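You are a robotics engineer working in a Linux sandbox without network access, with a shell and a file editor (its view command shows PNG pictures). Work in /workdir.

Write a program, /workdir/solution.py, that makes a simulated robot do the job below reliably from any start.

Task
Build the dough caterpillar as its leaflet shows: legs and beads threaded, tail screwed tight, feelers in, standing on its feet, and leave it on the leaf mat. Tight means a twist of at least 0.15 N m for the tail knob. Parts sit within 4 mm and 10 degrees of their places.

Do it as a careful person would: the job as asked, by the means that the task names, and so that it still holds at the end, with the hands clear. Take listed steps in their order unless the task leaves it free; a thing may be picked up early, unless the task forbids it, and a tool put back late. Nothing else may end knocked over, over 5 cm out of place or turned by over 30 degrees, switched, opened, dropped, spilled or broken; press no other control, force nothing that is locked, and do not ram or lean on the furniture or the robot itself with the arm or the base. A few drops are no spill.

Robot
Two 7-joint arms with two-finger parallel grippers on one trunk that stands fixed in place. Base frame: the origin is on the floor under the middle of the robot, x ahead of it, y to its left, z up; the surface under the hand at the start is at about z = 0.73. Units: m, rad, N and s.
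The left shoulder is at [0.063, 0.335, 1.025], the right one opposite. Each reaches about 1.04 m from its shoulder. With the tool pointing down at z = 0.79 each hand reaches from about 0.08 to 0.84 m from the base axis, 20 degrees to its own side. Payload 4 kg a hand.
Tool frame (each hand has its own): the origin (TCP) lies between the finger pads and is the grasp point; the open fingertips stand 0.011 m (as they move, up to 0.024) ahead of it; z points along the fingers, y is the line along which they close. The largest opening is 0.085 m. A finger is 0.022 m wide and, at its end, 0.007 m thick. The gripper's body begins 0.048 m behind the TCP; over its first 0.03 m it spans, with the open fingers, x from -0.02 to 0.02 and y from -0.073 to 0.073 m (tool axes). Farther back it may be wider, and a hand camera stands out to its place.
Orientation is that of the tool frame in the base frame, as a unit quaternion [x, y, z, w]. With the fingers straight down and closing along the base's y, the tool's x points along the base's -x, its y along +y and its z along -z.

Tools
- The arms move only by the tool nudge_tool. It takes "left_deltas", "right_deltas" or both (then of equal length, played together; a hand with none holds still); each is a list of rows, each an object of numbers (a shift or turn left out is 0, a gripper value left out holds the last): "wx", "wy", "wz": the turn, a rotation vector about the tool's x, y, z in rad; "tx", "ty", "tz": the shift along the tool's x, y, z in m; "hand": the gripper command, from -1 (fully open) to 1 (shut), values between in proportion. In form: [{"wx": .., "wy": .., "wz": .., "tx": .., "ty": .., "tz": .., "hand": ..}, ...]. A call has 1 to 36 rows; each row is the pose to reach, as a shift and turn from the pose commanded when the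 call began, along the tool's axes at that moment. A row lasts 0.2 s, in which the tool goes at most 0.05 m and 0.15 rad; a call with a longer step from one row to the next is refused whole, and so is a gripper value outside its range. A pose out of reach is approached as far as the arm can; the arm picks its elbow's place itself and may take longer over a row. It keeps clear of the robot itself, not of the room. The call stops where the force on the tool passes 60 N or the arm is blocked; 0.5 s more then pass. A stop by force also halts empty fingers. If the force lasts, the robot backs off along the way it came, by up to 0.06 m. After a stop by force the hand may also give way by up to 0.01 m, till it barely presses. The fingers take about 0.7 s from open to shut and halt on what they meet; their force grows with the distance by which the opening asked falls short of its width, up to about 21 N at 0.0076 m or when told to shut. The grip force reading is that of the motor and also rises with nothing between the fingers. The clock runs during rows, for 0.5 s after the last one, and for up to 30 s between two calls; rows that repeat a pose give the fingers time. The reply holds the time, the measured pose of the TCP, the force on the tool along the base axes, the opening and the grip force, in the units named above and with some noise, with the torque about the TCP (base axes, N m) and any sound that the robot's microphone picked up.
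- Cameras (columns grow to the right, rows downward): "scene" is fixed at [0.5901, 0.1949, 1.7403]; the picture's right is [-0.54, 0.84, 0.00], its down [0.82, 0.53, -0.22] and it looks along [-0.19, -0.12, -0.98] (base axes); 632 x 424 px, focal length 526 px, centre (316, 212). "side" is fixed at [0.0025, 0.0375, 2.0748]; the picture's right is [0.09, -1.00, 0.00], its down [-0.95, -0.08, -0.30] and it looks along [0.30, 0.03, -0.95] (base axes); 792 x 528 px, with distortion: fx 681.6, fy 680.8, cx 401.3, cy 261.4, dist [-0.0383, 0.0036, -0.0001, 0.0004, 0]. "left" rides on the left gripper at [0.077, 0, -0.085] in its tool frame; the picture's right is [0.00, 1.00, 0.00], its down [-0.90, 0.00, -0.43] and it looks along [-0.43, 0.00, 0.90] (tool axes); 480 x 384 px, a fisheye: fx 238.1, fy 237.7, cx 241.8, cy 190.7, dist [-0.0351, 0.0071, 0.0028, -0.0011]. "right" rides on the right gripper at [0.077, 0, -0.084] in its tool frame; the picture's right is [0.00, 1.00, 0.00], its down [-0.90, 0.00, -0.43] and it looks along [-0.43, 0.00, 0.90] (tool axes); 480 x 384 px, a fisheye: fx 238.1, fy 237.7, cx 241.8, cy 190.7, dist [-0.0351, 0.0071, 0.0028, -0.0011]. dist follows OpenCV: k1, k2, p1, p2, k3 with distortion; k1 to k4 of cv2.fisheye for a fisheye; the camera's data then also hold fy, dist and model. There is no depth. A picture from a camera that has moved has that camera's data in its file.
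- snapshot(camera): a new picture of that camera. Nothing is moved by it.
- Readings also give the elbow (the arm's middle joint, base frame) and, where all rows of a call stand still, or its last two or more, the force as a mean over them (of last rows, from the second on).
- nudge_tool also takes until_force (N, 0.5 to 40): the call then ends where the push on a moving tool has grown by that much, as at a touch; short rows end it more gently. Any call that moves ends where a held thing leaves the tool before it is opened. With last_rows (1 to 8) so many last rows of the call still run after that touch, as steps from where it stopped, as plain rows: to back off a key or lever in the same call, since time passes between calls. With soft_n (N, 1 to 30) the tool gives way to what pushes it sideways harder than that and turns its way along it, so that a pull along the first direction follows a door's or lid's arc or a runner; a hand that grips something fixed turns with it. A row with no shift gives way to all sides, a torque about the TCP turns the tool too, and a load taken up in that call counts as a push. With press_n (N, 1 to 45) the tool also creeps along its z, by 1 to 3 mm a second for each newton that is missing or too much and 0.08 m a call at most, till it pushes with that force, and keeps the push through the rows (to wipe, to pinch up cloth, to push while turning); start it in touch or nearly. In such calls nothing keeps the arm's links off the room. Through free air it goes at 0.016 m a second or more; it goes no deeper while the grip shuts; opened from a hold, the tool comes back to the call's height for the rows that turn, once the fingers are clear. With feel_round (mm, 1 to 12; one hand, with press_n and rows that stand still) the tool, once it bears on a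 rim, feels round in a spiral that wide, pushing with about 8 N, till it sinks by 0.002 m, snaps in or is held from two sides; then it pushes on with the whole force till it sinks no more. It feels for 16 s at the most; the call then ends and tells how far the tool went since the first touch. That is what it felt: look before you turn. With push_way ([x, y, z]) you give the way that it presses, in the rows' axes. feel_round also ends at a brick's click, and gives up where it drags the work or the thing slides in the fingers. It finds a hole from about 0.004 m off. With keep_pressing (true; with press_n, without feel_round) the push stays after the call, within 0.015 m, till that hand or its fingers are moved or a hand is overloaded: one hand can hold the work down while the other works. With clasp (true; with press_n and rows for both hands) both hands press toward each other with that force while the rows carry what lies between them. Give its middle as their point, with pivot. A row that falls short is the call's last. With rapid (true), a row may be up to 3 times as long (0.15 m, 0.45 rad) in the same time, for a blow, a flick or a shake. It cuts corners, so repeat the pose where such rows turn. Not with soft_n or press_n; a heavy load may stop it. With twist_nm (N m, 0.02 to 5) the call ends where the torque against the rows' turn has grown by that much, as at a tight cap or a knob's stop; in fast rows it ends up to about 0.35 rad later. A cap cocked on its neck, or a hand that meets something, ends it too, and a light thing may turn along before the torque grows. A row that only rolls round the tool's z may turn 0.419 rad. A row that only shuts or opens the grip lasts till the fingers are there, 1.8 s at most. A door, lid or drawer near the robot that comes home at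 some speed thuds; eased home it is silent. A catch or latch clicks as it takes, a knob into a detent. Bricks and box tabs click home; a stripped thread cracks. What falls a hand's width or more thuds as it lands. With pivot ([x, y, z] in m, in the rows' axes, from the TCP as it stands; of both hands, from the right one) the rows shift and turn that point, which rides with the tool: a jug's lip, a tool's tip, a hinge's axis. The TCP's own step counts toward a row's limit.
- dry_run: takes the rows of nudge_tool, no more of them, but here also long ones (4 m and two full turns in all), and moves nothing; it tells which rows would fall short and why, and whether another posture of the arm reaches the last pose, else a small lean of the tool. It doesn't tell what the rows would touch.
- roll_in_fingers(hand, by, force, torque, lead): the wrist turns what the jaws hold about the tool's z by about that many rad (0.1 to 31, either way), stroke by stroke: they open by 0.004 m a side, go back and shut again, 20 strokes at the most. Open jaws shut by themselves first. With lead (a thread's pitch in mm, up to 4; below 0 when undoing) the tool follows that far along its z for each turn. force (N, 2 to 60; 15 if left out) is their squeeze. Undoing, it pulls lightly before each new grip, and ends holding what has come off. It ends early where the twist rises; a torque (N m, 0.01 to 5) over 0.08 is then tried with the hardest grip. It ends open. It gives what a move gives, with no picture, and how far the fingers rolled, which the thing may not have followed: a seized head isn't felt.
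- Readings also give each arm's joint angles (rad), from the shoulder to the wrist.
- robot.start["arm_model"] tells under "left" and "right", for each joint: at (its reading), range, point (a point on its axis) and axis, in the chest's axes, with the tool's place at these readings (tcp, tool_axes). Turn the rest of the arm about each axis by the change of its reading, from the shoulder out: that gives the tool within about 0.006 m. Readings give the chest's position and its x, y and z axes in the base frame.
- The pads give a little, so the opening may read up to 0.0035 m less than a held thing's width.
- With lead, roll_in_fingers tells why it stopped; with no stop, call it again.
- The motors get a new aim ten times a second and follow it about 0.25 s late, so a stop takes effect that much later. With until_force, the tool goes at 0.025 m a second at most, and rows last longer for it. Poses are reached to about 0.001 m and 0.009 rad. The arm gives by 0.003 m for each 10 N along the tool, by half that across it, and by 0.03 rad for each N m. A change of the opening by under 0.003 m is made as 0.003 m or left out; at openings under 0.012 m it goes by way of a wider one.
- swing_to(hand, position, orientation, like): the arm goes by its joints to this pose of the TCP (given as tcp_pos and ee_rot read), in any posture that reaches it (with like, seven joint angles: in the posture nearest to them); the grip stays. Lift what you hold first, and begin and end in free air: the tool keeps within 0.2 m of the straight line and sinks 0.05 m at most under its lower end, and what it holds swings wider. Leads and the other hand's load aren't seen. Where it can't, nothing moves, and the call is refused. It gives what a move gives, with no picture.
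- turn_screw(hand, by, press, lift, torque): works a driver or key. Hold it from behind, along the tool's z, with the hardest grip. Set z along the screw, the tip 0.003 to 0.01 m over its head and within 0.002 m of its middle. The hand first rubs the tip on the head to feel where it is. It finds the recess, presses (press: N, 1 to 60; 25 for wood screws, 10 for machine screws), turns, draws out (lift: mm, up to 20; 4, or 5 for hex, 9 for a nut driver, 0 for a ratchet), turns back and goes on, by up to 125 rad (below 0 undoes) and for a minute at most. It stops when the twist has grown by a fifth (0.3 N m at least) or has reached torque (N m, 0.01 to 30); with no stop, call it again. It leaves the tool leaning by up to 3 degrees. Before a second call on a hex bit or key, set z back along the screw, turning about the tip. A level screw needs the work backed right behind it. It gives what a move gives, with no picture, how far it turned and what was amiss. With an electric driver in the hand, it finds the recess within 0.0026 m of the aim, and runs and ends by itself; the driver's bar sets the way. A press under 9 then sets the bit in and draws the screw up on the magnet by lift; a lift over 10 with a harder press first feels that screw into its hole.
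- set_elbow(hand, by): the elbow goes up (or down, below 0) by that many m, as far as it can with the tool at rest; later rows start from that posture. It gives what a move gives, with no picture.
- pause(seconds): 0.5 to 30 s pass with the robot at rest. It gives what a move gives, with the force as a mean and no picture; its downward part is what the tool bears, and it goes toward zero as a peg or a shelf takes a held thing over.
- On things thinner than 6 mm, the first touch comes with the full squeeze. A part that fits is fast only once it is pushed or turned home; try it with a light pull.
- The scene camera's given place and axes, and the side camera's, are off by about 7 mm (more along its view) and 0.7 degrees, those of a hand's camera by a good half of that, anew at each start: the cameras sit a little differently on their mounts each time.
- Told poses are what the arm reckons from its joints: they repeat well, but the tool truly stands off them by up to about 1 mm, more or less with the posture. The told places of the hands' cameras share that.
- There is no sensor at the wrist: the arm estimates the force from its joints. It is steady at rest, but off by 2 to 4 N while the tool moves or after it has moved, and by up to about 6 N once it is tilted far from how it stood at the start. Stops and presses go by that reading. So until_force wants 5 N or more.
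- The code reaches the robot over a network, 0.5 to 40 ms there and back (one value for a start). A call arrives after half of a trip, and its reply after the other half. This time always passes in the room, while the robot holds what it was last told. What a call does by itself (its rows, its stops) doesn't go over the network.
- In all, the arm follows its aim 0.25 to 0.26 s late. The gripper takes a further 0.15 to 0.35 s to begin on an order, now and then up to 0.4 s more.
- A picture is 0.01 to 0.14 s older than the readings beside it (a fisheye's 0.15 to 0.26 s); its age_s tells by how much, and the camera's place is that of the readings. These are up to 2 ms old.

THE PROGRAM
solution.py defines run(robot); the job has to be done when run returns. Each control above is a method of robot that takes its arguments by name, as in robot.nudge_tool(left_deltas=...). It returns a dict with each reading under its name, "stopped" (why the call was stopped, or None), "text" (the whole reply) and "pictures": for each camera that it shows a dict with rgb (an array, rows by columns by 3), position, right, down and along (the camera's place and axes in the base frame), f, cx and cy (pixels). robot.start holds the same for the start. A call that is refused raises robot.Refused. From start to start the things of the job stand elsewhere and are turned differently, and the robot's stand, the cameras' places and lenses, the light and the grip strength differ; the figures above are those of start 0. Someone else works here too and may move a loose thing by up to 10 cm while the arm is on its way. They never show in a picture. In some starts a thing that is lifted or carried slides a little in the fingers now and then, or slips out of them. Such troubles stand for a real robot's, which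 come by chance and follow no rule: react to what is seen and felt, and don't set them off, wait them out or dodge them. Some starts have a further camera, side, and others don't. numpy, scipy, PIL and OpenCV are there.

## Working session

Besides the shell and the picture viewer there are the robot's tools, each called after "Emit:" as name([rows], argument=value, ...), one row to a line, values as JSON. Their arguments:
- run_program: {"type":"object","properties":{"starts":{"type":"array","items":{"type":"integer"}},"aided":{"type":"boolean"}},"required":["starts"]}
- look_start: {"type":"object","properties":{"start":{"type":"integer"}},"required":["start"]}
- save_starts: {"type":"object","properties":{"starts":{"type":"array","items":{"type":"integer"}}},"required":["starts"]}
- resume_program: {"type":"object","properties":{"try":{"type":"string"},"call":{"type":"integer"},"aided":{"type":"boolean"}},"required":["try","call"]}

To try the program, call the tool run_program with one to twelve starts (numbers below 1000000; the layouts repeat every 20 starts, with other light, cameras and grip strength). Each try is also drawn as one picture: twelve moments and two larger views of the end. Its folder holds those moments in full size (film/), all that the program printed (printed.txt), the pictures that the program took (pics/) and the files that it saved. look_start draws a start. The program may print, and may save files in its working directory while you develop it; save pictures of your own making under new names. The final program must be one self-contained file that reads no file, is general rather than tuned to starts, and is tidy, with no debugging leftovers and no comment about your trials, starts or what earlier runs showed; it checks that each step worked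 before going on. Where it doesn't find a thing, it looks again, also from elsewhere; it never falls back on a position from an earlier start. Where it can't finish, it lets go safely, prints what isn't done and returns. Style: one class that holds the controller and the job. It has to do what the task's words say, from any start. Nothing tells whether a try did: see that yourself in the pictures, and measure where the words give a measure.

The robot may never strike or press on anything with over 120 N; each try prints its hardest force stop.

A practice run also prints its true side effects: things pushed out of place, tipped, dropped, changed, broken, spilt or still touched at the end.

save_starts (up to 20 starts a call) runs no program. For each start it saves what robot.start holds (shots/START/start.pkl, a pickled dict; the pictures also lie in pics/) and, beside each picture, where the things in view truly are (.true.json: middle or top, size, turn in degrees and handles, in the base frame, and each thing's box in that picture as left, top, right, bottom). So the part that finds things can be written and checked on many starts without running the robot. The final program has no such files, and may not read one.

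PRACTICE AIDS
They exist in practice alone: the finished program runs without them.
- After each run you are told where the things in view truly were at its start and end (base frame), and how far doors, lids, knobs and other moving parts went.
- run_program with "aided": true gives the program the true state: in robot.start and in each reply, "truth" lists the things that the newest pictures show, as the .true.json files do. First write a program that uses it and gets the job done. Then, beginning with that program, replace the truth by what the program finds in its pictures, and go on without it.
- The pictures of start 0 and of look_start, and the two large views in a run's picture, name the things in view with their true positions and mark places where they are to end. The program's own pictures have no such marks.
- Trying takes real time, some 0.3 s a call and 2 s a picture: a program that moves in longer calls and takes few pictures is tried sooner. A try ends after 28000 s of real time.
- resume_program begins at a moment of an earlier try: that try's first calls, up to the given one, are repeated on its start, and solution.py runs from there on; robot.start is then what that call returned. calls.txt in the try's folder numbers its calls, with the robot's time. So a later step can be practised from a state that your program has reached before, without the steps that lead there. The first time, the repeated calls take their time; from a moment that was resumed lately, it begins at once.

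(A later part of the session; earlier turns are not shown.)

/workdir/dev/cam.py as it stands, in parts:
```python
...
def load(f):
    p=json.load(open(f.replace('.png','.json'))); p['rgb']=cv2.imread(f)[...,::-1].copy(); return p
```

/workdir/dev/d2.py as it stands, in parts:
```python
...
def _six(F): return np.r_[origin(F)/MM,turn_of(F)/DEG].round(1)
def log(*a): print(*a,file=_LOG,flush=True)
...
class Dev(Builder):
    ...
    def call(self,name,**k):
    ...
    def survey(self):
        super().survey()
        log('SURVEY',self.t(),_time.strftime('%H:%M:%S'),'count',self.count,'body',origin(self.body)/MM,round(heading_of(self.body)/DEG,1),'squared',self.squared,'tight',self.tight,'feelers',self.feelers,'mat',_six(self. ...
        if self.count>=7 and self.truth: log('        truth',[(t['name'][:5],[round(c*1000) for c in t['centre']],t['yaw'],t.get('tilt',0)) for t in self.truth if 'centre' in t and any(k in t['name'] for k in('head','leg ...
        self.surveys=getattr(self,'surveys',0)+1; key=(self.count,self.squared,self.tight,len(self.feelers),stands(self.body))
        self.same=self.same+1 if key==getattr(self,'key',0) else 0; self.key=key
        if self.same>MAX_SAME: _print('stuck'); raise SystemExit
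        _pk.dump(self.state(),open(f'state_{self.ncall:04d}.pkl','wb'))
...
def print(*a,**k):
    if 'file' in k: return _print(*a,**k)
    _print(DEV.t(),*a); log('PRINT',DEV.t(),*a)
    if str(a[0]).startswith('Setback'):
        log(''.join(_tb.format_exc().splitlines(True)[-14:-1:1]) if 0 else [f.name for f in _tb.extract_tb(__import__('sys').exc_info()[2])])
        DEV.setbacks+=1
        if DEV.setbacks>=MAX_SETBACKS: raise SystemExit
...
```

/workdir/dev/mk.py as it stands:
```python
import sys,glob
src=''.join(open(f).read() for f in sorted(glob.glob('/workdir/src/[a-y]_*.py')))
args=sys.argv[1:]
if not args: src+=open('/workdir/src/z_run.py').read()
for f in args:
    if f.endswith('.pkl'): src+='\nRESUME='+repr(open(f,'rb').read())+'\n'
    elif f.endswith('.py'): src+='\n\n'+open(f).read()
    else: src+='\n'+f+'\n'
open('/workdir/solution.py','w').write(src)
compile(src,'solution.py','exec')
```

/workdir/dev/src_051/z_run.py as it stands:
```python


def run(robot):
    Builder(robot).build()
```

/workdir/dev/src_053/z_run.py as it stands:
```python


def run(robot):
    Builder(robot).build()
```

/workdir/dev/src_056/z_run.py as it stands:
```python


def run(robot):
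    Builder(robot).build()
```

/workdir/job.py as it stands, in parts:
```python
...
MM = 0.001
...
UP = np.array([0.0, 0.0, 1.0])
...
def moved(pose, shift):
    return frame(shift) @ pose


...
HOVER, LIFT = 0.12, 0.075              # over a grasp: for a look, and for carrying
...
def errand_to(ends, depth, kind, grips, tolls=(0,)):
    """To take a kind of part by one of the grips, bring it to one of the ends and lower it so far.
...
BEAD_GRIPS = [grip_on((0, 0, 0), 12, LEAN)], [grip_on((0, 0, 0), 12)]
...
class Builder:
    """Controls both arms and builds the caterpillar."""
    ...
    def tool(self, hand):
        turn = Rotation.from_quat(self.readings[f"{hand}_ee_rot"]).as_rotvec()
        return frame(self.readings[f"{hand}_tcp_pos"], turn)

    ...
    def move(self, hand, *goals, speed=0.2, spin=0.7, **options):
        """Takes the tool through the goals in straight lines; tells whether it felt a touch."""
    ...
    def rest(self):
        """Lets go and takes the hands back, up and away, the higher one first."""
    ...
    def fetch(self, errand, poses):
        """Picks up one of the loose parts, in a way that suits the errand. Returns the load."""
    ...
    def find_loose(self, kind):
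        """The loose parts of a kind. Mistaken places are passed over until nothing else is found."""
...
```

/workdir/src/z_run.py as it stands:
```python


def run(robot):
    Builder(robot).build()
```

```bash
cd /workdir; for d in runs/054_start*; do echo $d; grep '##' $d/log.txt | cut -c1-220; done; for d in runs/055_start*; do echo $d; grep '##' $d/log.txt | sed 's/push.*| up/| up/' | cut -c1-150; done; sed -n 258,262p runs/056_start47/calls.txt; sed -n 284,290p runs/056_start47/calls.txt
```

```text
runs/054_start12
## 0.039200000000000006 blue 39.4/1.1>40.1/1.6 39.4/1.7!>39.4/1.4 40.1/1.2>40.1/1.7 39.1/1.9>39.1/1.9 39.4/1.4>39.4/1.3 39.1/4.4>39.4/1.3 40.1/1.6>39.1/1.7
## 0.039200000000000006 blue 40.1/2.0>40.1/1.8 38.8/17.0>39.4/1.3 39.4/1.2>39.4/0.8 39.1/1.7!>39.1/0.8 39.4/0.8>39.4/0.6 39.4/0.7>39.4/0.8 39.4/1.8!>39.1/1.4
## 0.039200000000000006 orange 40.1/1.3>40.1/1.7 39.4/1.3>39.4/1.4 40.1/0.9>40.1/1.4 39.1/1.4>39.1/1.7 39.4/1.6>39.4/1.4 39.4/1.9!>39.4/1.7 39.4/1.7>40.1/1.5
## 0.039200000000000006 red 40.1/2.0>40.1/1.8 39.4/1.7>39.4/1.8 40.1/1.6>40.1/1.7 39.4/1.3>39.4/1.7 40.1/1.1>40.1/1.4 39.4/0.8>39.4/1.6 40.1/1.7>40.5/1.5
runs/054_start13
## 0.039200000000000006 blue 40.8/0.1!>36.9/2.3 38.4/1.4>38.4/1.3 38.0/2.0>38.0/1.4 38.4/2.3>38.0/1.5 39.2/0.8>39.2/1.4 38.0/1.8>38.0/1.6 39.2/1.3>39.2/0.9
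## 0.039200000000000006 blue 39.2/2.5>39.2/2.4 39.6/2.0>39.6/2.2 37.6/4.5>37.6/4.2 38.8/3.2>38.8/2.8 38.0/3.0>38.4/3.3 38.0/3.7>38.0/4.0 37.6/3.2>38.0/4.1
## 0.039200000000000006 orange 40.0/0.8!>39.6/1.0 39.2/1.1!>39.2/0.9 39.2/0.5>39.2/0.7 38.4/1.0>38.4/1.2 38.0/1.6>38.0/1.5 39.2/1.8>39.2/1.0 38.4/2.5>38.0/1.6
## 0.039200000000000006 orange 38.0/3.6>38.0/3.7 37.2/3.8>37.6/4.2 38.0/3.2>38.0/3.4 39.6/2.0>39.6/2.1 38.0/3.1>38.0/3.4 39.2/0.8!>39.2/0.9 39.2/0.8>39.6/1.2
## 0.039200000000000006 red 38.0/2.7>38.0/3.4 39.6/0.0!>40.0/0.8 39.2/0.8>39.2/0.4 39.2/1.3>39.2/0.8 38.0/1.7>38.0/1.6 39.2/1.1>39.2/0.9 39.2/0.9>39.2/0.6
runs/054_start25
## 0.0385 blue 38.8/1.8>39.1/2.0 38.8/3.4>38.4/2.7 39.1/1.9>39.1/2.1 38.8/2.8>38.8/2.4 42.2/0.5!>38.4/2.4 38.8/2.4>38.8/1.9 38.4/2.4>38.4/2.3
## 0.0385 blue 39.1/1.9>39.1/2.6 39.1/2.2>39.1/2.4 38.8/2.3>38.8/2.2 39.1/2.6!>39.1/2.1 38.4/2.9>38.4/3.1 39.1/2.4>39.1/2.5 38.4/3.3>38.4/2.9
## 0.0385 orange 39.1/2.4>39.1/2.3 38.8/3.0>38.8/2.3 39.5/2.5>39.5/2.0 39.1/2.7>39.1/2.0 38.8/2.3>38.8/2.9 39.1/2.1>39.1/2.2 38.8/0.1!>39.1/0.8
## 0.0385 orange 39.1/2.1>39.1/2.1 38.8/1.7!>38.8/1.3 38.8/1.2>39.1/1.1 38.4/0.9>38.4/1.7 38.8/1.2>38.8/1.4 39.1/0.8>39.1/1.2 38.4/1.2>38.4/1.6
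## 0.0385 red 38.0/3.8>38.0/3.6 39.5/2.5>39.5/2.5 39.1/2.8>39.1/2.9 38.0/3.7>38.0/3.9 38.8/3.0>38.8/2.8 39.1/2.7>39.5/2.7 39.1/3.0>39.1/2.4
runs/054_start27
## 0.0385 blue 39.3/2.3>39.3/2.4 39.6/0.8!>39.3/0.4 38.7/1.1>38.7/1.1 39.3/1.6>39.3/1.1 38.4/1.8>38.1/1.2 38.1/1.4>38.1/1.7 38.7/2.2>38.4/1.5
## 0.0385 blue 39.3/1.8>39.3/2.1 39.3/1.4!>38.7/1.5 38.7/1.2!>38.7/1.3 33.3/0.0>38.7/0.7 38.7/0.1!>39.3/0.9 38.4/0.9>38.4/0.8 38.7/0.8>38.7/0.9
## 0.0385 orange 39.3/3.3>39.3/2.6 39.3/2.5>39.3/2.3 38.4/4.0>38.4/3.1 39.3/1.8!>39.3/1.3 38.4/3.2>38.1/1.9 38.4/2.1>38.4/1.9 38.7/1.5>38.7/1.3
## 0.0385 orange 39.3/2.7>39.3/2.4 39.3/2.9>39.3/2.1 38.7/3.4>38.7/2.5 39.6/2.6>39.6/2.2 39.3/2.3>39.3/1.8 38.7/2.3>38.7/2.6 39.6/2.3>39.6/1.8
## 0.0385 red 39.6/3.1>39.6/2.6 39.3/2.3>39.3/2.6 39.6/0.7!>39.6/0.6 39.3/1.5>38.7/1.1 38.7/0.8>38.7/1.0 39.3/1.5>38.7/1.0 39.3/1.5>39.3/1.0
runs/054_start34
## 0.0385 blue 38.7/2.0>38.7/2.2 38.0/2.7>38.0/3.0 37.7/2.5>37.7/3.3 38.7/1.3>39.3/2.1 37.2/2.9>37.2/2.9 38.7/2.2>38.7/2.5 37.7/2.2>37.7/2.9
## 0.0385 blue 38.7/2.0>38.7/2.0 38.0/0.1!>38.5/0.7 38.5/0.4>38.5/1.0 38.7/0.4>38.7/0.6 38.7/1.0>38.7/0.7 38.7/0.6>39.3/0.5 39.3/0.6>39.3/0.7
## 0.0385 orange 38.7/2.1>38.7/1.9 38.7/0.1!>38.7/0.8 39.3/0.4>38.7/0.3 39.3/0.4>39.3/0.4 39.3/0.4>39.3/0.4 38.5/0.6>38.5/0.4 38.7/0.6>38.7/0.8
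## 0.0385 orange 39.3/0.9!>38.7/1.1 37.7/1.6>37.7/1.6 38.7/0.8>38.7/1.1 37.7/1.8>37.7/1.6 38.7/0.2>38.7/0.7 37.2/0.8>37.2/1.9 37.2/0.9>37.2/1.4
## 0.0385 red 38.7/2.6>38.7/2.0 37.7/3.5>37.7/3.2 36.9/4.0>36.9/4.2 37.2/3.7>37.2/3.6 38.7/0.8!>38.5/1.2 38.7/1.4>38.7/1.2 37.2/1.7>37.2/1.4
runs/054_start35
## 0.0385 blue 39.6/2.9>39.6/2.4 39.6/2.8>39.6/2.0 34.8/11.7>39.6/1.1 38.4/2.2>38.4/1.8 39.3/1.9>39.3/1.4 39.6/0.6!>38.4/1.7 39.3/1.4>39.3/1.0
## 0.0385 blue 39.6/2.4>39.3/1.8 39.6/3.1>39.3/2.0 39.3/1.8>39.3/2.1 39.9/1.8!>39.6/1.2 39.3/1.8>39.3/1.3 39.3/1.5>38.7/1.5 39.6/2.0!>39.3/0.9
## 0.0385 orange 39.9/1.3!>39.6/0.8 39.3/1.9>39.3/1.0 39.6/0.6!>39.3/0.6 39.3/1.5>38.7/0.9 38.4/1.7>38.4/1.1 38.7/1.4>38.7/1.2 38.4/1.8>38.1/1.2
## 0.0385 orange 42.0/0.2!>39.3/1.9 39.9/1.1!>38.4/2.0 39.3/2.0>39.3/1.4 39.6/1.3!>39.6/1.0 39.6/2.1>39.3/1.5 39.3/1.6>38.7/1.5 36.9/15.9>39.6/1.3
## 0.0385 red 39.6/2.3>39.6/2.1 39.6/2.1>39.3/2.0 39.6/2.6>39.3/1.9 39.6/2.6>39.3/1.8 39.6/3.1>39.3/1.6 39.3/2.6>39.3/2.1 39.6/2.4>39.3/2.0
runs/054_start36
## 0.039200000000000006 blue 40.0/2.0>40.0/1.2 40.0/2.2>39.6/1.7 40.0/1.8!>40.0/1.3 39.6/1.5>39.6/1.8 34.8/10.0>40.0/0.9 39.6/2.1>39.6/1.2 40.0/1.1>40.0/0.8
## 0.039200000000000006 blue 40.4/1.5>40.4/2.0 40.4/1.4>40.4/2.0 40.4/2.3>40.4/1.8 40.4/1.6>40.4/1.7 40.0/2.3>40.0/2.1 40.0/2.0>40.0/2.1 40.0/1.8>40.0/2.0
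## 0.039200000000000006 orange 40.0/1.3>40.0/1.7 39.6/1.3>39.6/1.4 40.0/1.4>40.0/1.3 40.0/1.7>39.6/1.6 40.0/2.1>39.6/1.2 40.0/1.4>39.6/2.6 39.3/1.9>39.3/1.0
## 0.039200000000000006 orange 40.0/2.5>40.0/1.9 39.6/4.1>39.3/2.5 39.6/1.8>39.6/2.1 40.4/2.0>40.0/1.5 40.4/2.9>40.0/2.1 40.0/2.6>40.0/1.8 40.4/3.7>40.0/1.5
## 0.039200000000000006 red 40.4/1.1>40.4/1.7 40.4/1.5>40.4/1.7 40.4/2.6>40.0/1.6 40.0/2.1>40.0/1.8 40.0/1.9>40.0/1.9 40.0/3.1>39.6/1.8 38.4/3.4>40.0/1.5
runs/054_start37
## 0.039200000000000006 blue 40.0/0.7!>39.6/0.5 38.3/1.9>38.3/1.4 38.9/2.0>38.9/0.9 38.3/1.7>38.3/1.3 38.9/1.5>38.3/1.3 38.3/1.7>38.3/1.3 38.3/2.0>38.3/1.3
## 0.039200000000000006 blue 40.0/1.1!>40.0/0.7 39.6/1.8>39.6/1.4 39.6/1.0!>39.6/0.8 39.2/2.1>39.2/1.3 39.6/1.9>39.6/1.4 38.9/1.3>38.9/1.3 39.2/1.8>38.9/1.2
## 0.039200000000000006 orange 40.0/2.3>40.0/2.0 38.0/4.1>38.0/3.3 40.0/3.0>40.0/2.1 40.0/1.2!>40.0/1.2 39.6/2.7>39.6/1.6 39.6/1.0!>39.6/1.3 38.9/3.5>38.3/2.2
## 0.039200000000000006 orange 40.3/0.7!>40.0/0.7 39.6/1.3>39.6/1.0 38.9/1.4>38.9/1.6 39.2/1.3>39.2/1.2 39.6/1.2>39.6/1.2 38.9/1.1>38.9/1.3 38.9/2.0>38.9/1.9
## 0.039200000000000006 red 40.0/2.2>40.0/1.9 38.9/3.1>38.9/2.9 39.2/2.4>39.2/2.6 40.0/2.2>40.0/2.2 38.9/2.8>38.9/2.8 40.3/0.7!>40.0/0.7 39.6/0.9>39.6/0.9
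runs/054_start38
## 0.039200000000000006 blue 40.1/1.3>40.1/1.8 39.5/2.6>39.5/1.7 40.1/1.9>40.1/1.8 39.5/2.6>39.5/2.2 40.1/2.0!>40.1/2.1 38.0/0.0>40.1/1.0 39.5/1.9>39.1/1.2
## 0.039200000000000006 blue 40.1/1.4>40.1/2.0 39.5/2.2>39.5/1.8 40.1/1.5>39.5/1.7 40.1/1.3>40.1/1.4 39.5/2.0>39.5/1.6 40.1/1.7>40.1/1.7 38.8/3.1>38.8/1.9
## 0.039200000000000006 orange 40.1/1.4>40.1/1.8 39.5/1.6>39.5/2.1 40.1/1.4>39.5/1.8 40.1/1.5>39.1/1.8 39.5/2.1>39.5/1.9 39.5/1.8!>39.5/1.6 40.1/1.5>39.5/1.4
## 0.039200000000000006 orange 40.1/1.5>40.1/1.5 38.8/2.3>38.8/2.0 38.8/2.7>38.8/2.0 39.5/1.7!>39.5/1.3 40.1/1.4>40.1/1.5 38.8/1.8>38.8/2.2 39.1/3.3>38.8/2.1
## 0.039200000000000006 red 40.1/2.2>40.1/1.9 39.5/2.4>39.5/2.2 40.1/2.5>40.1/1.7 40.1/1.8!>40.1/2.0 39.5/2.4>39.5/2.5 40.1/5.0>39.1/0.7 39.5/0.2>39.5/0.8
runs/054_start6
## 0.0385 blue 38.9/2.5>38.9/1.9 39.3/1.8!>38.9/1.6 46.8/1.3!>39.3/1.6 38.4/2.6>38.4/2.0 38.9/2.4>38.9/2.0 38.9/2.3!>38.9/1.6 39.3/1.4>39.3/1.2
## 0.0385 blue 39.3/2.0>39.3/2.5 33.6/0.1>39.3/0.6 38.9/0.0!>39.3/0.3 38.9/0.0!>38.9/0.7 39.3/0.9>39.3/0.4 39.3/0.6>39.3/0.6 38.4/0.2>38.4/0.4
## 0.0385 orange 39.3/2.6>39.3/2.1 38.4/2.6>38.4/2.5 39.3/2.0>39.3/1.7 38.4/2.6>38.4/2.5 38.4/1.6>38.4/1.9 39.3/2.1>39.3/1.9 38.0/2.5>38.0/2.6
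## 0.0385 orange 38.9/0.1!>38.9/1.0 38.9/0.2!>38.4/0.4 38.9/0.7>38.9/1.0 32.3/11.8>39.3/0.9 37.2/1.7>37.2/1.5 38.4/1.5>38.4/1.4 38.9/1.1>38.9/1.7
## 0.0385 red 31.9/12.6>38.9/0.6 38.9/0.2>38.9/0.3 37.2/2.1>37.2/1.3 37.2/1.2>37.2/1.2 38.9/1.6>38.9/1.7 38.9/1.2>38.9/0.6 34.9/20.5>39.3/1.2
runs/055_start13
## blue left 40 0 w 40.0 F 0.6 | up w 40.0 F 0.50 change [ 0.3 -0.2  0.9  0.1  0.4 -0. ] true-est [ 0.1 -2.  -1.2] tilt 0
## blue right 39 0 w 39.6 F 0.6 | up w 39.6 F 1.17 change [-0.1  0.  -9.5  0.  -0.8  0. ] true-est [-0.4 -1.8  0.3] tilt 25
## blue left 40 1 w 40.4 F 1.5 | up w 40.4 F 1.13 change [-0.1  0.  -0.1 -0.  -0.   0. ] true-est [0.1 0.8 0.4] tilt 0
## blue left 40 0 w 39.2 F 2.6 | up w 39.2 F 2.37 change [ 0.1  0.   0.2 -0.  -0.1  0. ] true-est [-0.5 -1.5 -0.6] tilt 0
## blue left 39 0 w 39.6 F 2.6 | up w 39.6 F 2.33 change [ 0.3  0.   3.1 -0.  -0.8 -0. ] true-est [-0.7 -1.3 -0.6] tilt 0
## ERR blue 40 1 the right hand has lost its part
## ERR orange 40 0 the left hand has lost its part
## ERR orange 39 0 there is no safe way to take the orange
## ERR orange 40 1 there is no safe way to take the orange
## orange right 40 0 w 40.0 F 2.0 | up w 40.0 F 1.53 change [ 0.2  0.2  0.7  0.1 -0.8  0. ] true-est [ 0.3 -1.7 -0.7] tilt 0
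## orange right 39 0 w 39.6 F 2.2 | up w 39.6 F 2.10 change [ 0.4  0.2  4.9 -0.  -0.8  0. ] true-est [ 0.3 -1.7 -1.5] tilt 1
## orange right 40 1 w 40.0 F 2.9 | up w 40.0 F 1.90 change [ 0.1 -0.   0.1 -0.   0.3  0. ] true-est [-0.2 -0.  -0.3] tilt 0
## ERR red 40 0 the right hand has lost its part
## red right 39 0 w 39.6 F 0.4 | up w 39.6 F 0.40 change [-0.1  0.2 -7.8 -0.  -0.8 -0. ] true-est [ 1.1 -1.7 -0.4] tilt 22
## ERR red 40 1 the right hand has lost its part
runs/055_start36
## blue right 40 0 w 40.0 F 1.2 | up w 39.6 F 1.43 change [-0.  -0.  -0.1 -0.  -0.  -0. ] true-est [-0.3  0.3 -1.1] tilt 0
## ERR blue 39 0 the right hand has lost its part
## blue left 40 1 w 40.4 F 2.1 | up w 40.4 F 1.50 change [ 0.  -0.1  0.   0.  -0.   0. ] true-est [ 0.5  0.5 -0.3] tilt 0
## blue left 40 0 w 41.2 F 1.3 | up w 40.8 F 1.07 change [ 0.  -0.   0.1 -0.  -0.1 -0. ] true-est [-1.7  0.7 -1.3] tilt 0
## blue left 39 0 w 40.0 F 1.8 | up w 40.0 F 1.97 change [ 0. -0. -0. -0.  0.  0.] true-est [-2.1 -0.1 -0.6] tilt 0
## blue left 40 1 w 40.8 F 1.1 | up w 40.4 F 0.90 change [ 0.  0.  0. -0.  0. -0.] true-est [ 0.1 -1.3 -1. ] tilt 0
## orange left 40 0 w 40.4 F 0.8 | up w 40.0 F 1.13 change [ 0.   0.  -0.   0.  -0.1 -0. ] true-est [ 0.5 -0.4 -0.8] tilt 0
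## orange left 39 0 w 39.6 F 1.4 | up w 39.6 F 1.23 change [-0.  -0.  -0.   0.  -0.1  0. ] true-est [-0.2 -0.8 -0. ] tilt 0
## orange left 40 1 w 40.4 F 1.1 | up w 40.0 F 1.27 change [-0.1 -0.  -0.  -0.  -0.   0. ] true-est [-0.3  0.4 -0.3] tilt 0
## orange right 40 0 w 40.8 F 1.5 | up w 40.4 F 1.60 change [ 0.2 -0.1  1.2  0.  -0.8 -0. ] true-est [-2.3 -0.9 -0.9] tilt 0
## orange right 39 0 w 39.6 F 1.1 | up w 39.6 F 1.57 change [ 0.   0.   0.1 -0.  -0.1 -0. ] true-est [ 0.4  0.5 -0.9] tilt 0
## orange right 40 1 w 40.8 F 1.0 | up w 40.8 F 1.27 change [-0.1  0.  -0.1 -0.  -0.1  0. ] true-est [ 0.4  0.1 -0.8] tilt 0
## red right 40 0 w 40.8 F 1.4 | up w 40.8 F 1.23 change [ 0.2 -0.3  0.5  0.  -0.8 -0. ] true-est [-0.9  2.  -1. ] tilt 0
## red right 39 0 w 39.6 F 2.0 | up w 39.3 F 0.93 change [-0.   0.  -0.1  0.  -0.1 -0. ] true-est [ 0.5 -0.6 -0.8] tilt 0
## red right 40 1 w 40.8 F 1.3 | up w 40.8 F 1.00 change [ 0.1 -0.1  0.1 -0.   0.2 -0. ] true-est [-0.1 -0.1 -0.9] tilt 0
runs/055_start37
## blue left 40 0 w 40.0 F 2.3 | up w 40.0 F 2.20 change [ 0.2  0.4  0.6 -0.1 -0.8  0. ] true-est [ 1.1  1.9 -0.7] tilt 0
## ERR blue 39 0 the left hand has lost its part
## blue left 40 1 w 40.3 F 1.1 | up w 40.3 F 0.73 change [ 0.2 -0.   0.1  0.  -0.   0. ] true-est [-0.5  0.7 -0. ] tilt 0
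## blue right 40 0 w 40.3 F 0.9 | up w 40.0 F 1.13 change [ 0.5 -0.  -0.3 -0.3 -0.4 -0. ] true-est [-2.5  1.6 -0.5] tilt 0
## blue right 39 0 w 39.2 F 1.8 | up w 39.2 F 1.70 change [ 0.3  0.2 -0.9 -0.4 -0.   0. ] true-est [-0.7  0.8  0.3] tilt 0
## blue right 40 1 w 40.3 F 1.1 | up w 40.3 F 1.10 change [-0.  -0.   1.4 -0.2 -0.8 -0. ] true-est [-0.5 -0.  -1.5] tilt 0
## orange left 40 0 w 39.6 F 2.5 | up w 39.6 F 2.23 change [ 0.1  0.   0.2  0.  -0.1  0. ] true-est [1.4 2.  0.4] tilt 0
## ERR orange 39 0 the left hand has lost its part
## orange left 40 1 w 40.9 F 1.6 | up w 40.9 F 1.00 change [ 0.1  0.   0.1 -0.   0.1 -0. ] true-est [0.3 0.2 0.1] tilt 0
## orange right 40 0 w 40.3 F 0.6 | up w 40.3 F 1.30 change [ 0.4 -0.5  0.7  0.2 -0.4  0. ] true-est [-2.5  0.6 -1.2] tilt 0
## orange right 39 0 w 39.6 F 1.4 | up w 39.6 F 1.27 change [ 0.   0.   0.1  0.  -0.   0. ] true-est [-1.   0.6 -0.8] tilt 0
## orange right 40 1 w 40.3 F 1.5 | up w 40.3 F 1.23 change [ 0.1  0.   0.1 -0.   0.2 -0. ] true-est [ 0.8  0.4 -0.3] tilt 0
## red right 40 0 w 40.9 F 1.4 | up w 40.9 F 1.27 change [ 0.   0.   0.1 -0.  -0.1  0. ] true-est [-2.9 -1.3 -0.5] tilt 0
## ERR red 39 0 the right hand has lost its part
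## red right 40 1 w 40.3 F 2.1 | up w 40.0 F 1.63 change [ 0.2  0.   0.2 -0.   0.2 -0. ] true-est [ 0.5 -0.4 -0.6] tilt 0
runs/055_start6
## ERR blue 40 0 the right hand has lost its part
## blue right 39 0 w 39.7 F 1.6 | up w 39.7 F 1.23 change [ 0.  -0.1  0.1  0.  -0.   0. ] true-est [-0.2  0.3 -0.8] tilt 0
## blue right 40 1 w 39.7 F 2.3 | up w 39.7 F 1.13 change [ 0.6 -0.   0.4 -0.1  0.4  0. ] true-est [ 0.4  0.2 -0.9] tilt 0
## blue left 40 0 w 39.9 F 2.1 | up w 39.9 F 1.80 change [ 0.2 -0.2  0.6 -0.1 -0.8  0. ] true-est [-2.6 -1.2 -1.2] tilt 0
## blue left 39 0 w 39.7 F 2.4 | up w 39.3 F 2.13 change [ 0.2 -0.2  0.5 -0.  -0.8  0. ] true-est [-3.5 -1.4 -1.3] tilt 0
## blue right 40 1 w 40.3 F 1.0 | up w 40.3 F 1.17 change [-0.  -0.1  2.3  0.  -0.8 -0. ] true-est [ 0.7  1.  -1.5] tilt 0
## orange left 40 0 w 40.3 F 0.8 | up w 40.3 F 0.90 change [ 0.1 -0.1 -1.8  0.   0.4  0. ] true-est [-1.  -1.5  0.3] tilt 8
## orange left 39 0 w 39.3 F 2.1 | up w 38.9 F 1.67 change [ 0.   0.   0.1 -0.  -0.1 -0. ] true-est [ 0.  -0.3 -0.9] tilt 0
## orange left 40 1 w 40.3 F 1.0 | up w 40.3 F 1.10 change [ 0.1 -0.1  0.1  0.   0.1  0. ] true-est [-1.4 -0.5 -0.3] tilt 0
## orange right 40 0 w 38.9 F 1.9 | up w 38.9 F 1.90 change [ 0.  -0.   0.   0.  -0.1  0. ] true-est [-0.6  0.4 -0.4] tilt 0
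## orange right 39 0 w 39.3 F 2.3 | up w 39.3 F 1.73 change [ 0.   0.   0.1  0.  -0.2  0. ] true-est [ 0.3 -0.  -0. ] tilt 0
## orange right 40 1 w 40.3 F 1.1 | up w 40.3 F 1.10 change [ 0. -0.  0.  0. -0.  0.] true-est [ 0.9  0.1 -0.2] tilt 0
## red right 40 0 w 39.3 F 1.6 | up w 39.3 F 1.70 change [ 0. -0. -0.  0. -0.  0.] true-est [ 0.1 -1.2 -0.5] tilt 0
## red right 39 0 w 39.7 F 0.8 | up w 39.7 F 1.20 change [-0.  -0.  -0.1  0.  -0.1  0. ] true-est [ 2.2 -1.2 -0.5] tilt 0
## red right 40 1 w 39.9 F 1.1 | up w 39.9 F 1.07 change [-0.1 -0.1 -0.1 -0.  -0.1  0. ] true-est [ 0.4  0.3 -0.4] tilt 0
258 435.4 s snapshot
259 436.1 s nudge_tool
260 438.0 s nudge_tool
261 439.0 s pause
262 440.1 s pause
284 473.9 s snapshot
285 474.7 s nudge_tool
286 476.0 s nudge_tool
287 477.0 s pause
288 478.0 s pause
289 479.0 s pause
290 480.1 s pause
```

```bash
cd /workdir; cat > dev/t68.py <<'E'
import glob,re,sys,pickle,os
for d in sorted(glob.glob(f'runs/{sys.argv[1]}_start*')):
    L=open(d+'/log.txt').read().split('\n'); kind=None; cur=None; print(d)
    def flush():
        if cur: print('   ',' '.join(cur))
    for i,l in enumerate(L):
        m=re.match(r'\s+plan (\w+) (\w+) cost .* lean (\d+) to',l)
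        if m: kind=m[1]; lean=m[3]
        if 'grip<grip' in l and 'left the tool' in l and '<pick' not in l: ev=True
        m=re.match(r'\s+force \[(\d+)s c\d+\] (\w+) ([\d.]+) ([\d.]+)',l)
        if m:
            flush(); cur=[f'{kind[:2]}/{lean}'+('!' if 'left the tool' in L[i-1] else ''),f'{m[3]}@{float(m[4])*1000:.1f}:'] if kind in('blue','red','orange') else None; hand=m[2]
        if cur:
            m=re.match(r'\s+look (\d+) .* look_at_load',l)
            if m:
                p,rd,tr,st=pickle.load(open(glob.glob(f'{d}/snap_{int(m[1]):03d}_*')[0],'rb')); cur.append(f"{rd[hand+'_finger_force']}")
            m=re.match(r'\s+held \S+ \[(.*?)\]',l)
            if m: h=[float(x) for x in m[1].split()]; 
            if m and (abs(h[2])>1 or abs(h[0])>1): cur[-1]+=f'({h[0]},{h[2]})'
            if 'left the tool' in l and 'grip<' not in l: cur.append('ALARM')
            if 'Setback' in l: cur.append('SETBACK'); flush(); cur=None
            if 'SURVEY' in l: flush(); cur=None
E
python3 dev/t68.py 056 | cut -c1-170
```

```text
runs/056_start40
    bl/40! 1.0@41.1: 1.4 1.1 1.3 1.2 1.2
    or/40 1.37@41.6: 1.4 1.2 0.6 0.8 1.5
    re/40 1.17@41.1: 0.9 1.4 1.2 0.9 0.9
    bl/40 1.2@41.6: 0.1 1.1 0.6 1.1 0.7
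    or/0 1.67@40.7: 1.5(-0.1,-1.1) 1.4 1.0 1.0 1.1
runs/056_start41
    bl/40 1.43@41.0: 1.3 1.0 0.9 0.6 0.9
    or/40 0.7@41.4: 0.7 1.1 0.9 0.6 0.4
    re/40 1.4@41.4: 0.8 1.0 1.0 1.7 1.7
    bl/40 0.43@41.0: SETBACK
    bl/40 1.53@40.7: 1.7 1.3 1.1 1.3 1.3
    or/0 0.97@41.4: ALARM 0.1 SETBACK
    or/0 1.03@41.4: 0.8 1.1 0.6 0.7 0.5 ALARM
runs/056_start42
    bl/40 1.27@41.5: 1.3 0.6 1.2 1.1 0.6
    or/40 0.03@41.3: SETBACK
    or/40 1.53@40.8: 1.2 1.4 1.1 0.5 1.7
    re/40 0.97@41.3: 1.3 0.9 1.0 1.0 0.9 ALARM
    bl/40 1.47@41.3: 1.3 1.2 1.0 1.2 0.6
    or/0 1.1@41.3: 0.4 1.1 0.5 0.7 0.7
runs/056_start43
    bl/40 0.63@41.5: ALARM 0.7 0.9 0.6 1.0 0.1
    or/40 0.6@41.3: ALARM 0.0 SETBACK
    or/40 0.53@41.5: SETBACK
    or/40 1.4@40.8: 1.2 1.0 0.9 1.4 1.1
    re/40 0.77@40.8: ALARM 1.6(0.3,-6.6) 0.9(0.2,-9.7) 1.1(0.3,-11.2) 1.0(0.4,-11.8) 1.5(0.4,-12.5)
    bl/40 0.37@41.5: SETBACK
    bl/0 1.23@40.8: 1.0
    bl/40 0.57@41.3: 1.0 0.6 1.0 0.5 0.2
runs/056_start44
    bl/40! 1.13@41.5: ALARM 0.3 0.6 0.7 1.2 0.9
    or/40 0.33@42.0: SETBACK
    or/40 1.43@40.8: 0.8 0.9 1.2 1.4 0.9
    re/40 1.3@41.3: 1.1(-0.3,-2.9) ALARM 1.0(-0.1,-7.1) 1.0(0.1,-8.2) 1.1(0.2,-8.2) 1.3(0.4,-9.3)
    bl/40 0.97@41.5: 0.9 1.2 1.1 0.9 0.8
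    or/0 1.1@41.5: ALARM 0.9(0.5,-6.4) 1.2(0.5,-6.4) 1.2(0.5,-6.4) 0.9(0.4,-6.4) 1.0(0.4,-6.4)
runs/056_start45
    bl/40 0.9@41.3: 1.2 1.3 1.1 0.7 0.9
    or/40 0.83@41.6: 1.2 1.0 0.3 0.7 0.6
    re/40 1.4@41.3: 1.0 0.6 1.2 1.3 1.0
    bl/40 1.07@41.3: ALARM 1.1 0.7 0.7 1.1 0.6
    or/0 0.77@41.3: 1.0 0.5 0.5 0.6 0.6
runs/056_start47
    bl/40 1.3@40.9: 1.3 1.6 1.0 1.8 1.3
    or/40 1.7@40.3: 2.2 1.3 1.5 1.3 1.8
    re/40! 0.03@41.5: SETBACK
    re/40 1.63@40.9: 1.4 1.1 1.3 1.2 1.4
    bl/40 1.63@40.0: 1.2 1.7 1.3 1.6 1.2
    or/0 1.27@40.0: 1.8 1.3 1.5 1.7 1.2
runs/056_start48
    bl/40 1.1@41.6: 1.0 0.6 1.2 1.1 1.3
    or/40 0.57@41.2: ALARM 1.0 0.7 1.1 0.9 0.5
    re/40 0.93@41.2: 0.9 1.0 0.7 0.8 0.5
    bl/40 1.3@41.6: 1.1 0.4 1.1 1.1 1.2
    or/0 0.9@41.6: 1.2 1.2 1.4 0.6 0.5
runs/056_start50
    bl/40 0.7@41.3: 0.2 0.1 1.0 1.0 0.7
    or/40 0.6@41.6: 0.9 0.5 0.7 0.2 1.0
    re/40 1.4@41.3: 0.7 1.1 0.9 1.0 1.3
    bl/40 1.1@41.6: 1.0 1.3 1.6 1.1 0.6
    or/0 1.4@41.3: 1.4 0.7 1.0 1.3 0.6
runs/056_start51
    bl/40 1.2@41.7: 0.3 1.0 0.5 0.9 1.1
    or/40 1.13@41.7: ALARM 0.0 SETBACK
    or/52 0.67@41.7: 0.5(0.9,-2.2) 1.0(1.4,-2.3) 1.4(1.4,-2.3) 1.1(1.4,-2.4) 1.2(1.4,-2.5)
    re/40 1.13@41.7: 0.5(-0.3,-7.9) 1.1(-0.3,-7.9) 0.8(-0.3,-7.9) 0.6(-0.3,-7.9) 1.2(-0.2,-8.4)
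    bl/40! 0.63@41.1: 1.4 0.7 1.0 0.9 0.8
    or/0 0.9@41.1: 0.8 0.4 ALARM 1.1(-0.4,-4.0) 1.8(-0.4,-4.0) 1.6(-0.4,-4.0)
runs/056_start54
    bl/40 0.93@41.3: 0.8 0.4 0.1 1.0 0.9
    or/40 0.53@41.6: SETBACK
    or/40 1.33@40.6: 1.2 1.7 0.4 1.3 0.9
    re/40 0.1@40.6: SETBACK
    re/40 1.43@39.7: 1.2 1.6 1.7 1.1 1.2
    bl/40 0.77@41.3: ALARM 0.0 SETBACK
runs/056_start55
    bl/40 0.93@40.3: 1.4 1.0 0.5 1.5 0.8
    or/40 1.2@40.8: 1.3 1.4 0.8 1.3 1.1
    re/40 1.47@40.3: 1.5 1.0 1.5 0.8 0.6
    bl/40 1.8@40.3: 1.3 1.5 1.1 1.4 1.3
    or/0 1.6@40.3: 1.2 1.3 0.9 1.2 1.4
```

```bash
cd /workdir; python3 dev/t68.py 053 | cut -c1-150 | head -90; grep -n "squeeze=" dev/src_053/b_shapes.py | tail -1; head -30 dev/x38.py | cut -c1-200
```

```text
runs/053_start12
    bl/40 0.47@40.8: SETBACK
    bl/40 1.03@40.8: SETBACK
    bl/40 1.77@38.8: 1.6 1.5 1.9 1.9 1.6
    or/40 1.13@40.8: SETBACK
    or/40 0.67@40.8: SETBACK
    or/0 1.8@39.1: 1.6
    or/40 1.1@40.8: SETBACK
    or/40 0.93@40.8: SETBACK
runs/053_start25
    bl/40 1.47@40.3: ALARM ALARM SETBACK
    bl/40 0.1@40.3: SETBACK
    bl/40 0.47@40.3: SETBACK
    bl/40 1.73@39.1: ALARM ALARM SETBACK
    bl/40 2.43@39.1: 2.2 2.1 1.9 2.0 2.3
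    or/40 1.5@40.3: 1.2 1.0 1.1 1.6 1.0
    re/40 1.7@40.3: 1.1 1.4 1.7 1.3 1.7
    bl/40 1.6@39.1: 1.5 1.6 1.3 1.3 1.4
    or/0 1.13@40.3: SETBACK
runs/053_start27
    bl/40 1.3@40.5: 1.0 1.5 1.3 1.7 1.3
    or/40 1.5@40.8: ALARM ALARM SETBACK
    or/40 1.53@40.8: 0.8 1.7 1.7 1.4 1.3
    re/40 1.83@40.8: 1.4 1.2(0.6,-1.7) ALARM ALARM SETBACK
    re/40 2.23@39.9: 1.7 SETBACK
    re/40 0.57@40.8: SETBACK
    re/40 2.43@40.5: ALARM ALARM SETBACK
    re/40! 0.67@40.8: SETBACK
runs/053_start3
    bl/40 1.6@40.5: 1.7 1.3 1.3 0.8 1.2
    or/40! 1.43@40.5: 1.3 1.6 1.1 1.3 1.6
runs/053_start34
    bl/40 1.53@39.5: 1.5(1.1,0.0) 1.1(1.1,0.1) 1.0(1.1,0.1) 1.5(1.1,0.1) 1.6(1.1,0.1)
    or/40 1.8@39.3: 1.5 1.6 1.2 1.6 2.0
    re/40 0.5@40.8: SETBACK
    re/40 1.87@39.5: 2.0 1.6 2.3 1.5 1.6
    bl/40! 0.53@40.0: SETBACK
    bl/40 2.37@39.3: 1.9 2.4 1.9 1.6 2.2
    or/0 2.87@39.3: ALARM ALARM SETBACK
    or/0 2.4@39.3: 1.5 1.5 1.7 1.9 1.8
runs/053_start35
    bl/40 0.93@40.8: SETBACK
    bl/40 0.93@40.8: SETBACK
    bl/40 2.23@39.6: 1.5(1.1,-0.4) 1.4(1.1,-0.3) 1.9(1.1,-0.3) 1.8(1.1,-0.3) 1.5(1.1,-0.3)
    or/40 1.2@40.8: 0.9 0.7 1.3 0.6 1.3
    re/40 1.03@40.8: SETBACK
    re/40 1.1@40.8: SETBACK
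runs/053_start36
    bl/40 0.73@40.4: SETBACK
    bl/40 0.9@40.8: SETBACK
    bl/0 2.57@39.6: 1.9
    bl/40 0.1@40.0: SETBACK
    bl/40 1.83@40.8: 1.8 2.0 1.7 0.7 1.6
    or/40 1.43@40.8: 1.2 0.9 1.3 1.7 1.2
    re/40 1.57@40.0: 1.9 1.5 1.3 1.4 1.5
    bl/40 1.1@40.8: SETBACK
    bl/40 0.77@40.8: SETBACK
runs/053_start37
    bl/40 0.87@40.3: SETBACK
    bl/40 1.4@39.6: 1.0 1.9 1.4 1.1 1.7
    or/40 0.1@40.3: SETBACK
    or/40 2.4@39.2: 2.5 2.3 2.4 2.2 2.7
    re/40 2.03@40.0: 1.4 1.8 2.3 1.8 1.5
    bl/40 1.83@40.9: 1.5 1.3 1.6 1.5 0.9
    or/0 1.4@40.9: 1.4 1.3 1.5 0.8 1.5
runs/053_start38
    bl/40 1.77@40.5: 1.5 1.4 1.4 1.0 1.9
    or/0! 1.3@40.5: 1.3
    or/40 0.33@40.9: SETBACK
    or/40 0.43@40.5: SETBACK
    or/40 2.13@39.1: 1.9 1.8 2.3 2.1 1.9
    re/40 1.4@40.5: 1.8 1.5 0.9 1.6 1.5
    bl/40 1.33@40.5: 0.6 1.3 0.5 1.3 1.5
    or/0 1.0@40.5: SETBACK
    or/0 0.6@40.5: SETBACK
runs/053_start39
    bl/40 1.1@40.3: SETBACK
    bl/40 1.0@40.9: SETBACK
    bl/40 2.4@39.7: 1.7 2.0 2.1 2.1(0.8,1.1) 1.7(0.8,1.2)
    or/40 1.17@40.9: 1.1 1.5 1.6 1.3 1.0
    re/40 1.27@40.9: 1.5 0.9 1.3 0.6 1.0
    bl/40 0.7@41.2: SETBACK
    bl/40 1.13@40.3: SETBACK
runs/053_start6
    bl/40 2.37@39.3: 2.1 2.5 2.2 2.4 2.1
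    or/40 1.0@40.3: SETBACK
    or/40 0.9@40.3: SETBACK
    or/40 2.4@39.3: 2.1 2.4 1.2 1.7 1.7
    re/40 2.07@39.3: 2.3 1.1 1.5 2.1 2.5
    bl/40 1.43@40.3: 1.6 0.7 0.5 1.1 1.3
def run(robot):
    global DEV
    DEV=b=Dev(robot); b.setbacks=0; b.truth=None
    b.survey(); hand='left'
    b.face_head(hand)
    grasp = placed(b.work_spot(), origin(b.body)) @ HEAD_GRIPS[hand]
    b.move(hand, grasp @ frame((0, 0, -0.04)), speed=0.1)
    b.ease_in(hand, grasp)
    for ask in (50,49,48,47,46):
        out=[]
        for k in range(10):
            b.grip(hand,[0.085,0.07,0.062][k%3])
            t=b.readings['t']; Builder.grip(b,hand,ask*MM); r=b.readings
            out.append(f"{r['left_gripper_width']*1000:.1f}:{r['left_finger_force']:.1f}({r['t']-t:.1f})")
        _print(ask,' '.join(out))
    b.rest()
```

```bash
cd /workdir; cat > dev/t69.py <<'E'
import glob,re,sys
for d in sorted(sum((glob.glob(f'runs/{a}_start*') for a in sys.argv[1:]),[])):
    L=open(d+'/log.txt').read().split('\n'); kind=None; out=[]
    for i,l in enumerate(L):
        m=re.match(r'\s+plan (\w+) (\w+) cost .* lean (\d+) to',l)
        if m: kind=m[1]
        m=re.match(r'\s+held \S+ \[(.*?)\] change \[(.*?)\]',l)
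        if m:
            c=[float(x) for x in m[2].split()]
            if max(map(abs,c[:3]))>1.5 or max(map(abs,c[3:]))>3: out.append(f'{kind}{[round(x) for x in c]}')
        if 'left the tool' in l and 'PRINT' in l: out.append(kind+'-SLIP')
        if 'lost its' in l: out.append(kind+'-LOST')
    print(d[5:],' '.join(out).replace(', ',','))
E
python3 dev/t69.py 052 053 056 | cut -c1-260
```

```text
052_start13 
053_start12 
053_start25 blue-SLIP blue-SLIP leg[0,0,0,0,4,0]
053_start27 leg[0,0,-1,0,6,0] orange-SLIP red[0,0,-2,0,-1,0] red-SLIP red-LOST red-SLIP
053_start3 leg-SLIP leg-SLIP leg[1,0,2,0,-5,0] leg-SLIP leg-SLIP
053_start34 leg[0,0,-1,0,4,0] orange-SLIP feeler[0,0,0,1,-16,0] feeler[0,0,0,0,-16,0]
053_start35 leg-SLIP
053_start36 
053_start37 feeler[0,0,-1,0,4,0] feeler[0,0,0,0,-4,0] feeler[0,0,0,0,5,0] feeler[0,0,0,0,-4,0]
053_start38 
053_start39 
053_start6 feeler[0,0,0,0,6,0] feeler[0,0,1,0,-4,0] feeler[0,0,0,0,-4,0]
053_start9 feeler[0,0,2,0,0,0] feeler[0,0,-2,0,3,0] feeler[0,0,0,0,-4,0]
056_start40 leg[1,0,2,0,-2,0] leg[0,0,1,0,5,0] leg-SLIP leg-SLIP feeler[0,0,0,0,3,0] feeler[0,0,0,0,-3,0] feeler[0,0,0,0,4,0]
056_start41 orange-LOST feeler[0,0,0,-5,0,0] feeler-SLIP feeler[0,0,0,6,3,1]
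056_start42 
056_start43 orange-LOST red[0,0,-7,0,-1,0] red[0,0,-3,0,-1,0]
056_start44 leg[0,0,-4,0,23,0] leg[0,0,-1,0,4,0] red[0,0,-2,0,-1,0] red[0,0,-4,0,-1,0] leg[0,0,2,0,2,0] orange[-1,0,-6,0,0,0] feeler[0,0,0,4,0,0] feeler[0,0,0,0,5,-1] feeler[0,0,0,0,-4,0]
056_start45 leg[0,0,2,0,2,0] feeler[0,0,0,0,4,0]
056_start47 feeler[0,0,0,0,4,0]
056_start48 
056_start50 leg[0,0,-1,0,11,0] feeler[0,0,0,0,3,0]
056_start51 leg[0,0,0,0,4,0] orange-LOST orange[0,0,-3,0,0,0] leg[0,0,-3,0,14,0] leg[0,0,-1,-1,11,-1] red[0,0,-8,0,-1,0] orange[-1,0,-4,0,0,0] feeler[0,0,0,0,5,0]
056_start54 leg[0,0,-2,0,14,0] leg[0,0,-3,0,15,0] blue-LOST
056_start55 feeler[0,0,0,0,3,0]
```

```bash
cd /workdir; cat > dev/x57.py <<'E'
def run(robot):
    global DEV
    import os
    start=int(os.getcwd().split('start')[-1])
    class D(Dev):
        def grip(self,hand,opening):
            return trial(hand) if 0.037<opening<0.042 else Dev.grip(self,hand,opening)
    DEV=b=D(robot); b.setbacks=0; b.truth=None
    b.survey(); ASK=39.5; cmd=lambda mm:1-2*mm/85
    def rd(hand):
        r=b.readings; return f"{r[hand+'_gripper_width']*1000:.1f}/{r[hand+'_finger_force']:.1f}{'!' if r['stopped'] else ''}"
    def g(hand,mm): Builder.grip(b,hand,mm*MM); return rd(hand)
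    def rows(hand,asks,still=False):
        b.call('nudge_tool',**{hand+'_deltas':[dict(hand=cmd(a),**({} if still else {'tx':0.0002*(i%2==0)*(i<len(asks)-1)})) for i,a in enumerate(asks)]}); return rd(hand)
    methods={f'from{o}':(o,lambda h:g(h,ASK)) for o in (48,51,54,57,60,64)}
    methods['steps']=(49.5,lambda h:','.join(g(h,a) for a in (46.1,42.8,ASK)))
    methods['ramp']=(49,lambda h:rows(h,[47,46,45,44,43,42,41,40,ASK,ASK,ASK,ASK]))
    methods['moving']=(54,lambda h:rows(h,[ASK]*6))
    names=list(methods); b.k=start
    def trial(hand):
        b.k+=2
        for i in range(len(names)):
            name=names[(i+b.k)%len(names)]; o,f=methods[name]
            Builder.grip(b,hand,o*MM); t=b.readings['t']; first=f(hand); dt=b.readings['t']-t
            b.call('pause',seconds=0.5); log('##',kind,i,name,f'{dt:.2f}',first,rd(hand))
        Builder.grip(b,hand,0.054); home=b.aims[hand]
        if kind!='red':
            t=b.readings['t']
            try:
                b.call('roll_in_fingers',hand=hand,by=-0.1,force=(3,5)[b.k//2%2],lead=-1); first=rd(hand); text=b.readings['text'].split('\n'); dt=b.readings['t']-t
                b.call('pause',seconds=0.5); log('##',kind,9,f'roll{(3,5)[b.k//2%2]}',f'{dt:.2f}',first,rd(hand),_six(inv(home)@b.tool(hand)),[l[:200] for l in text if not l.startswith(('left','right','chest','t:'))])
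                b.aims[hand]=b.tool(hand); b.move(hand,home,speed=0.03)
            except RuntimeError as e: log('## ERR roll',e)
        Builder.grip(b,hand,0.064)
        raise KeyError
    for kind in ('blue','orange','red'):
        for pose in b.find_loose(kind):
            if pose[1,3]<-0.33: continue
            try: b.fetch(errand_to([moved(pose,LIFT*UP)],LIFT,kind,BEAD_GRIPS[0]),[pose])
            except KeyError: pass
            except RuntimeError as e: log('ERR',e)
            b.rest()
E
python3 dev/mk.py dev/d2.py dev/x57.py
```

```text
(no output)
```

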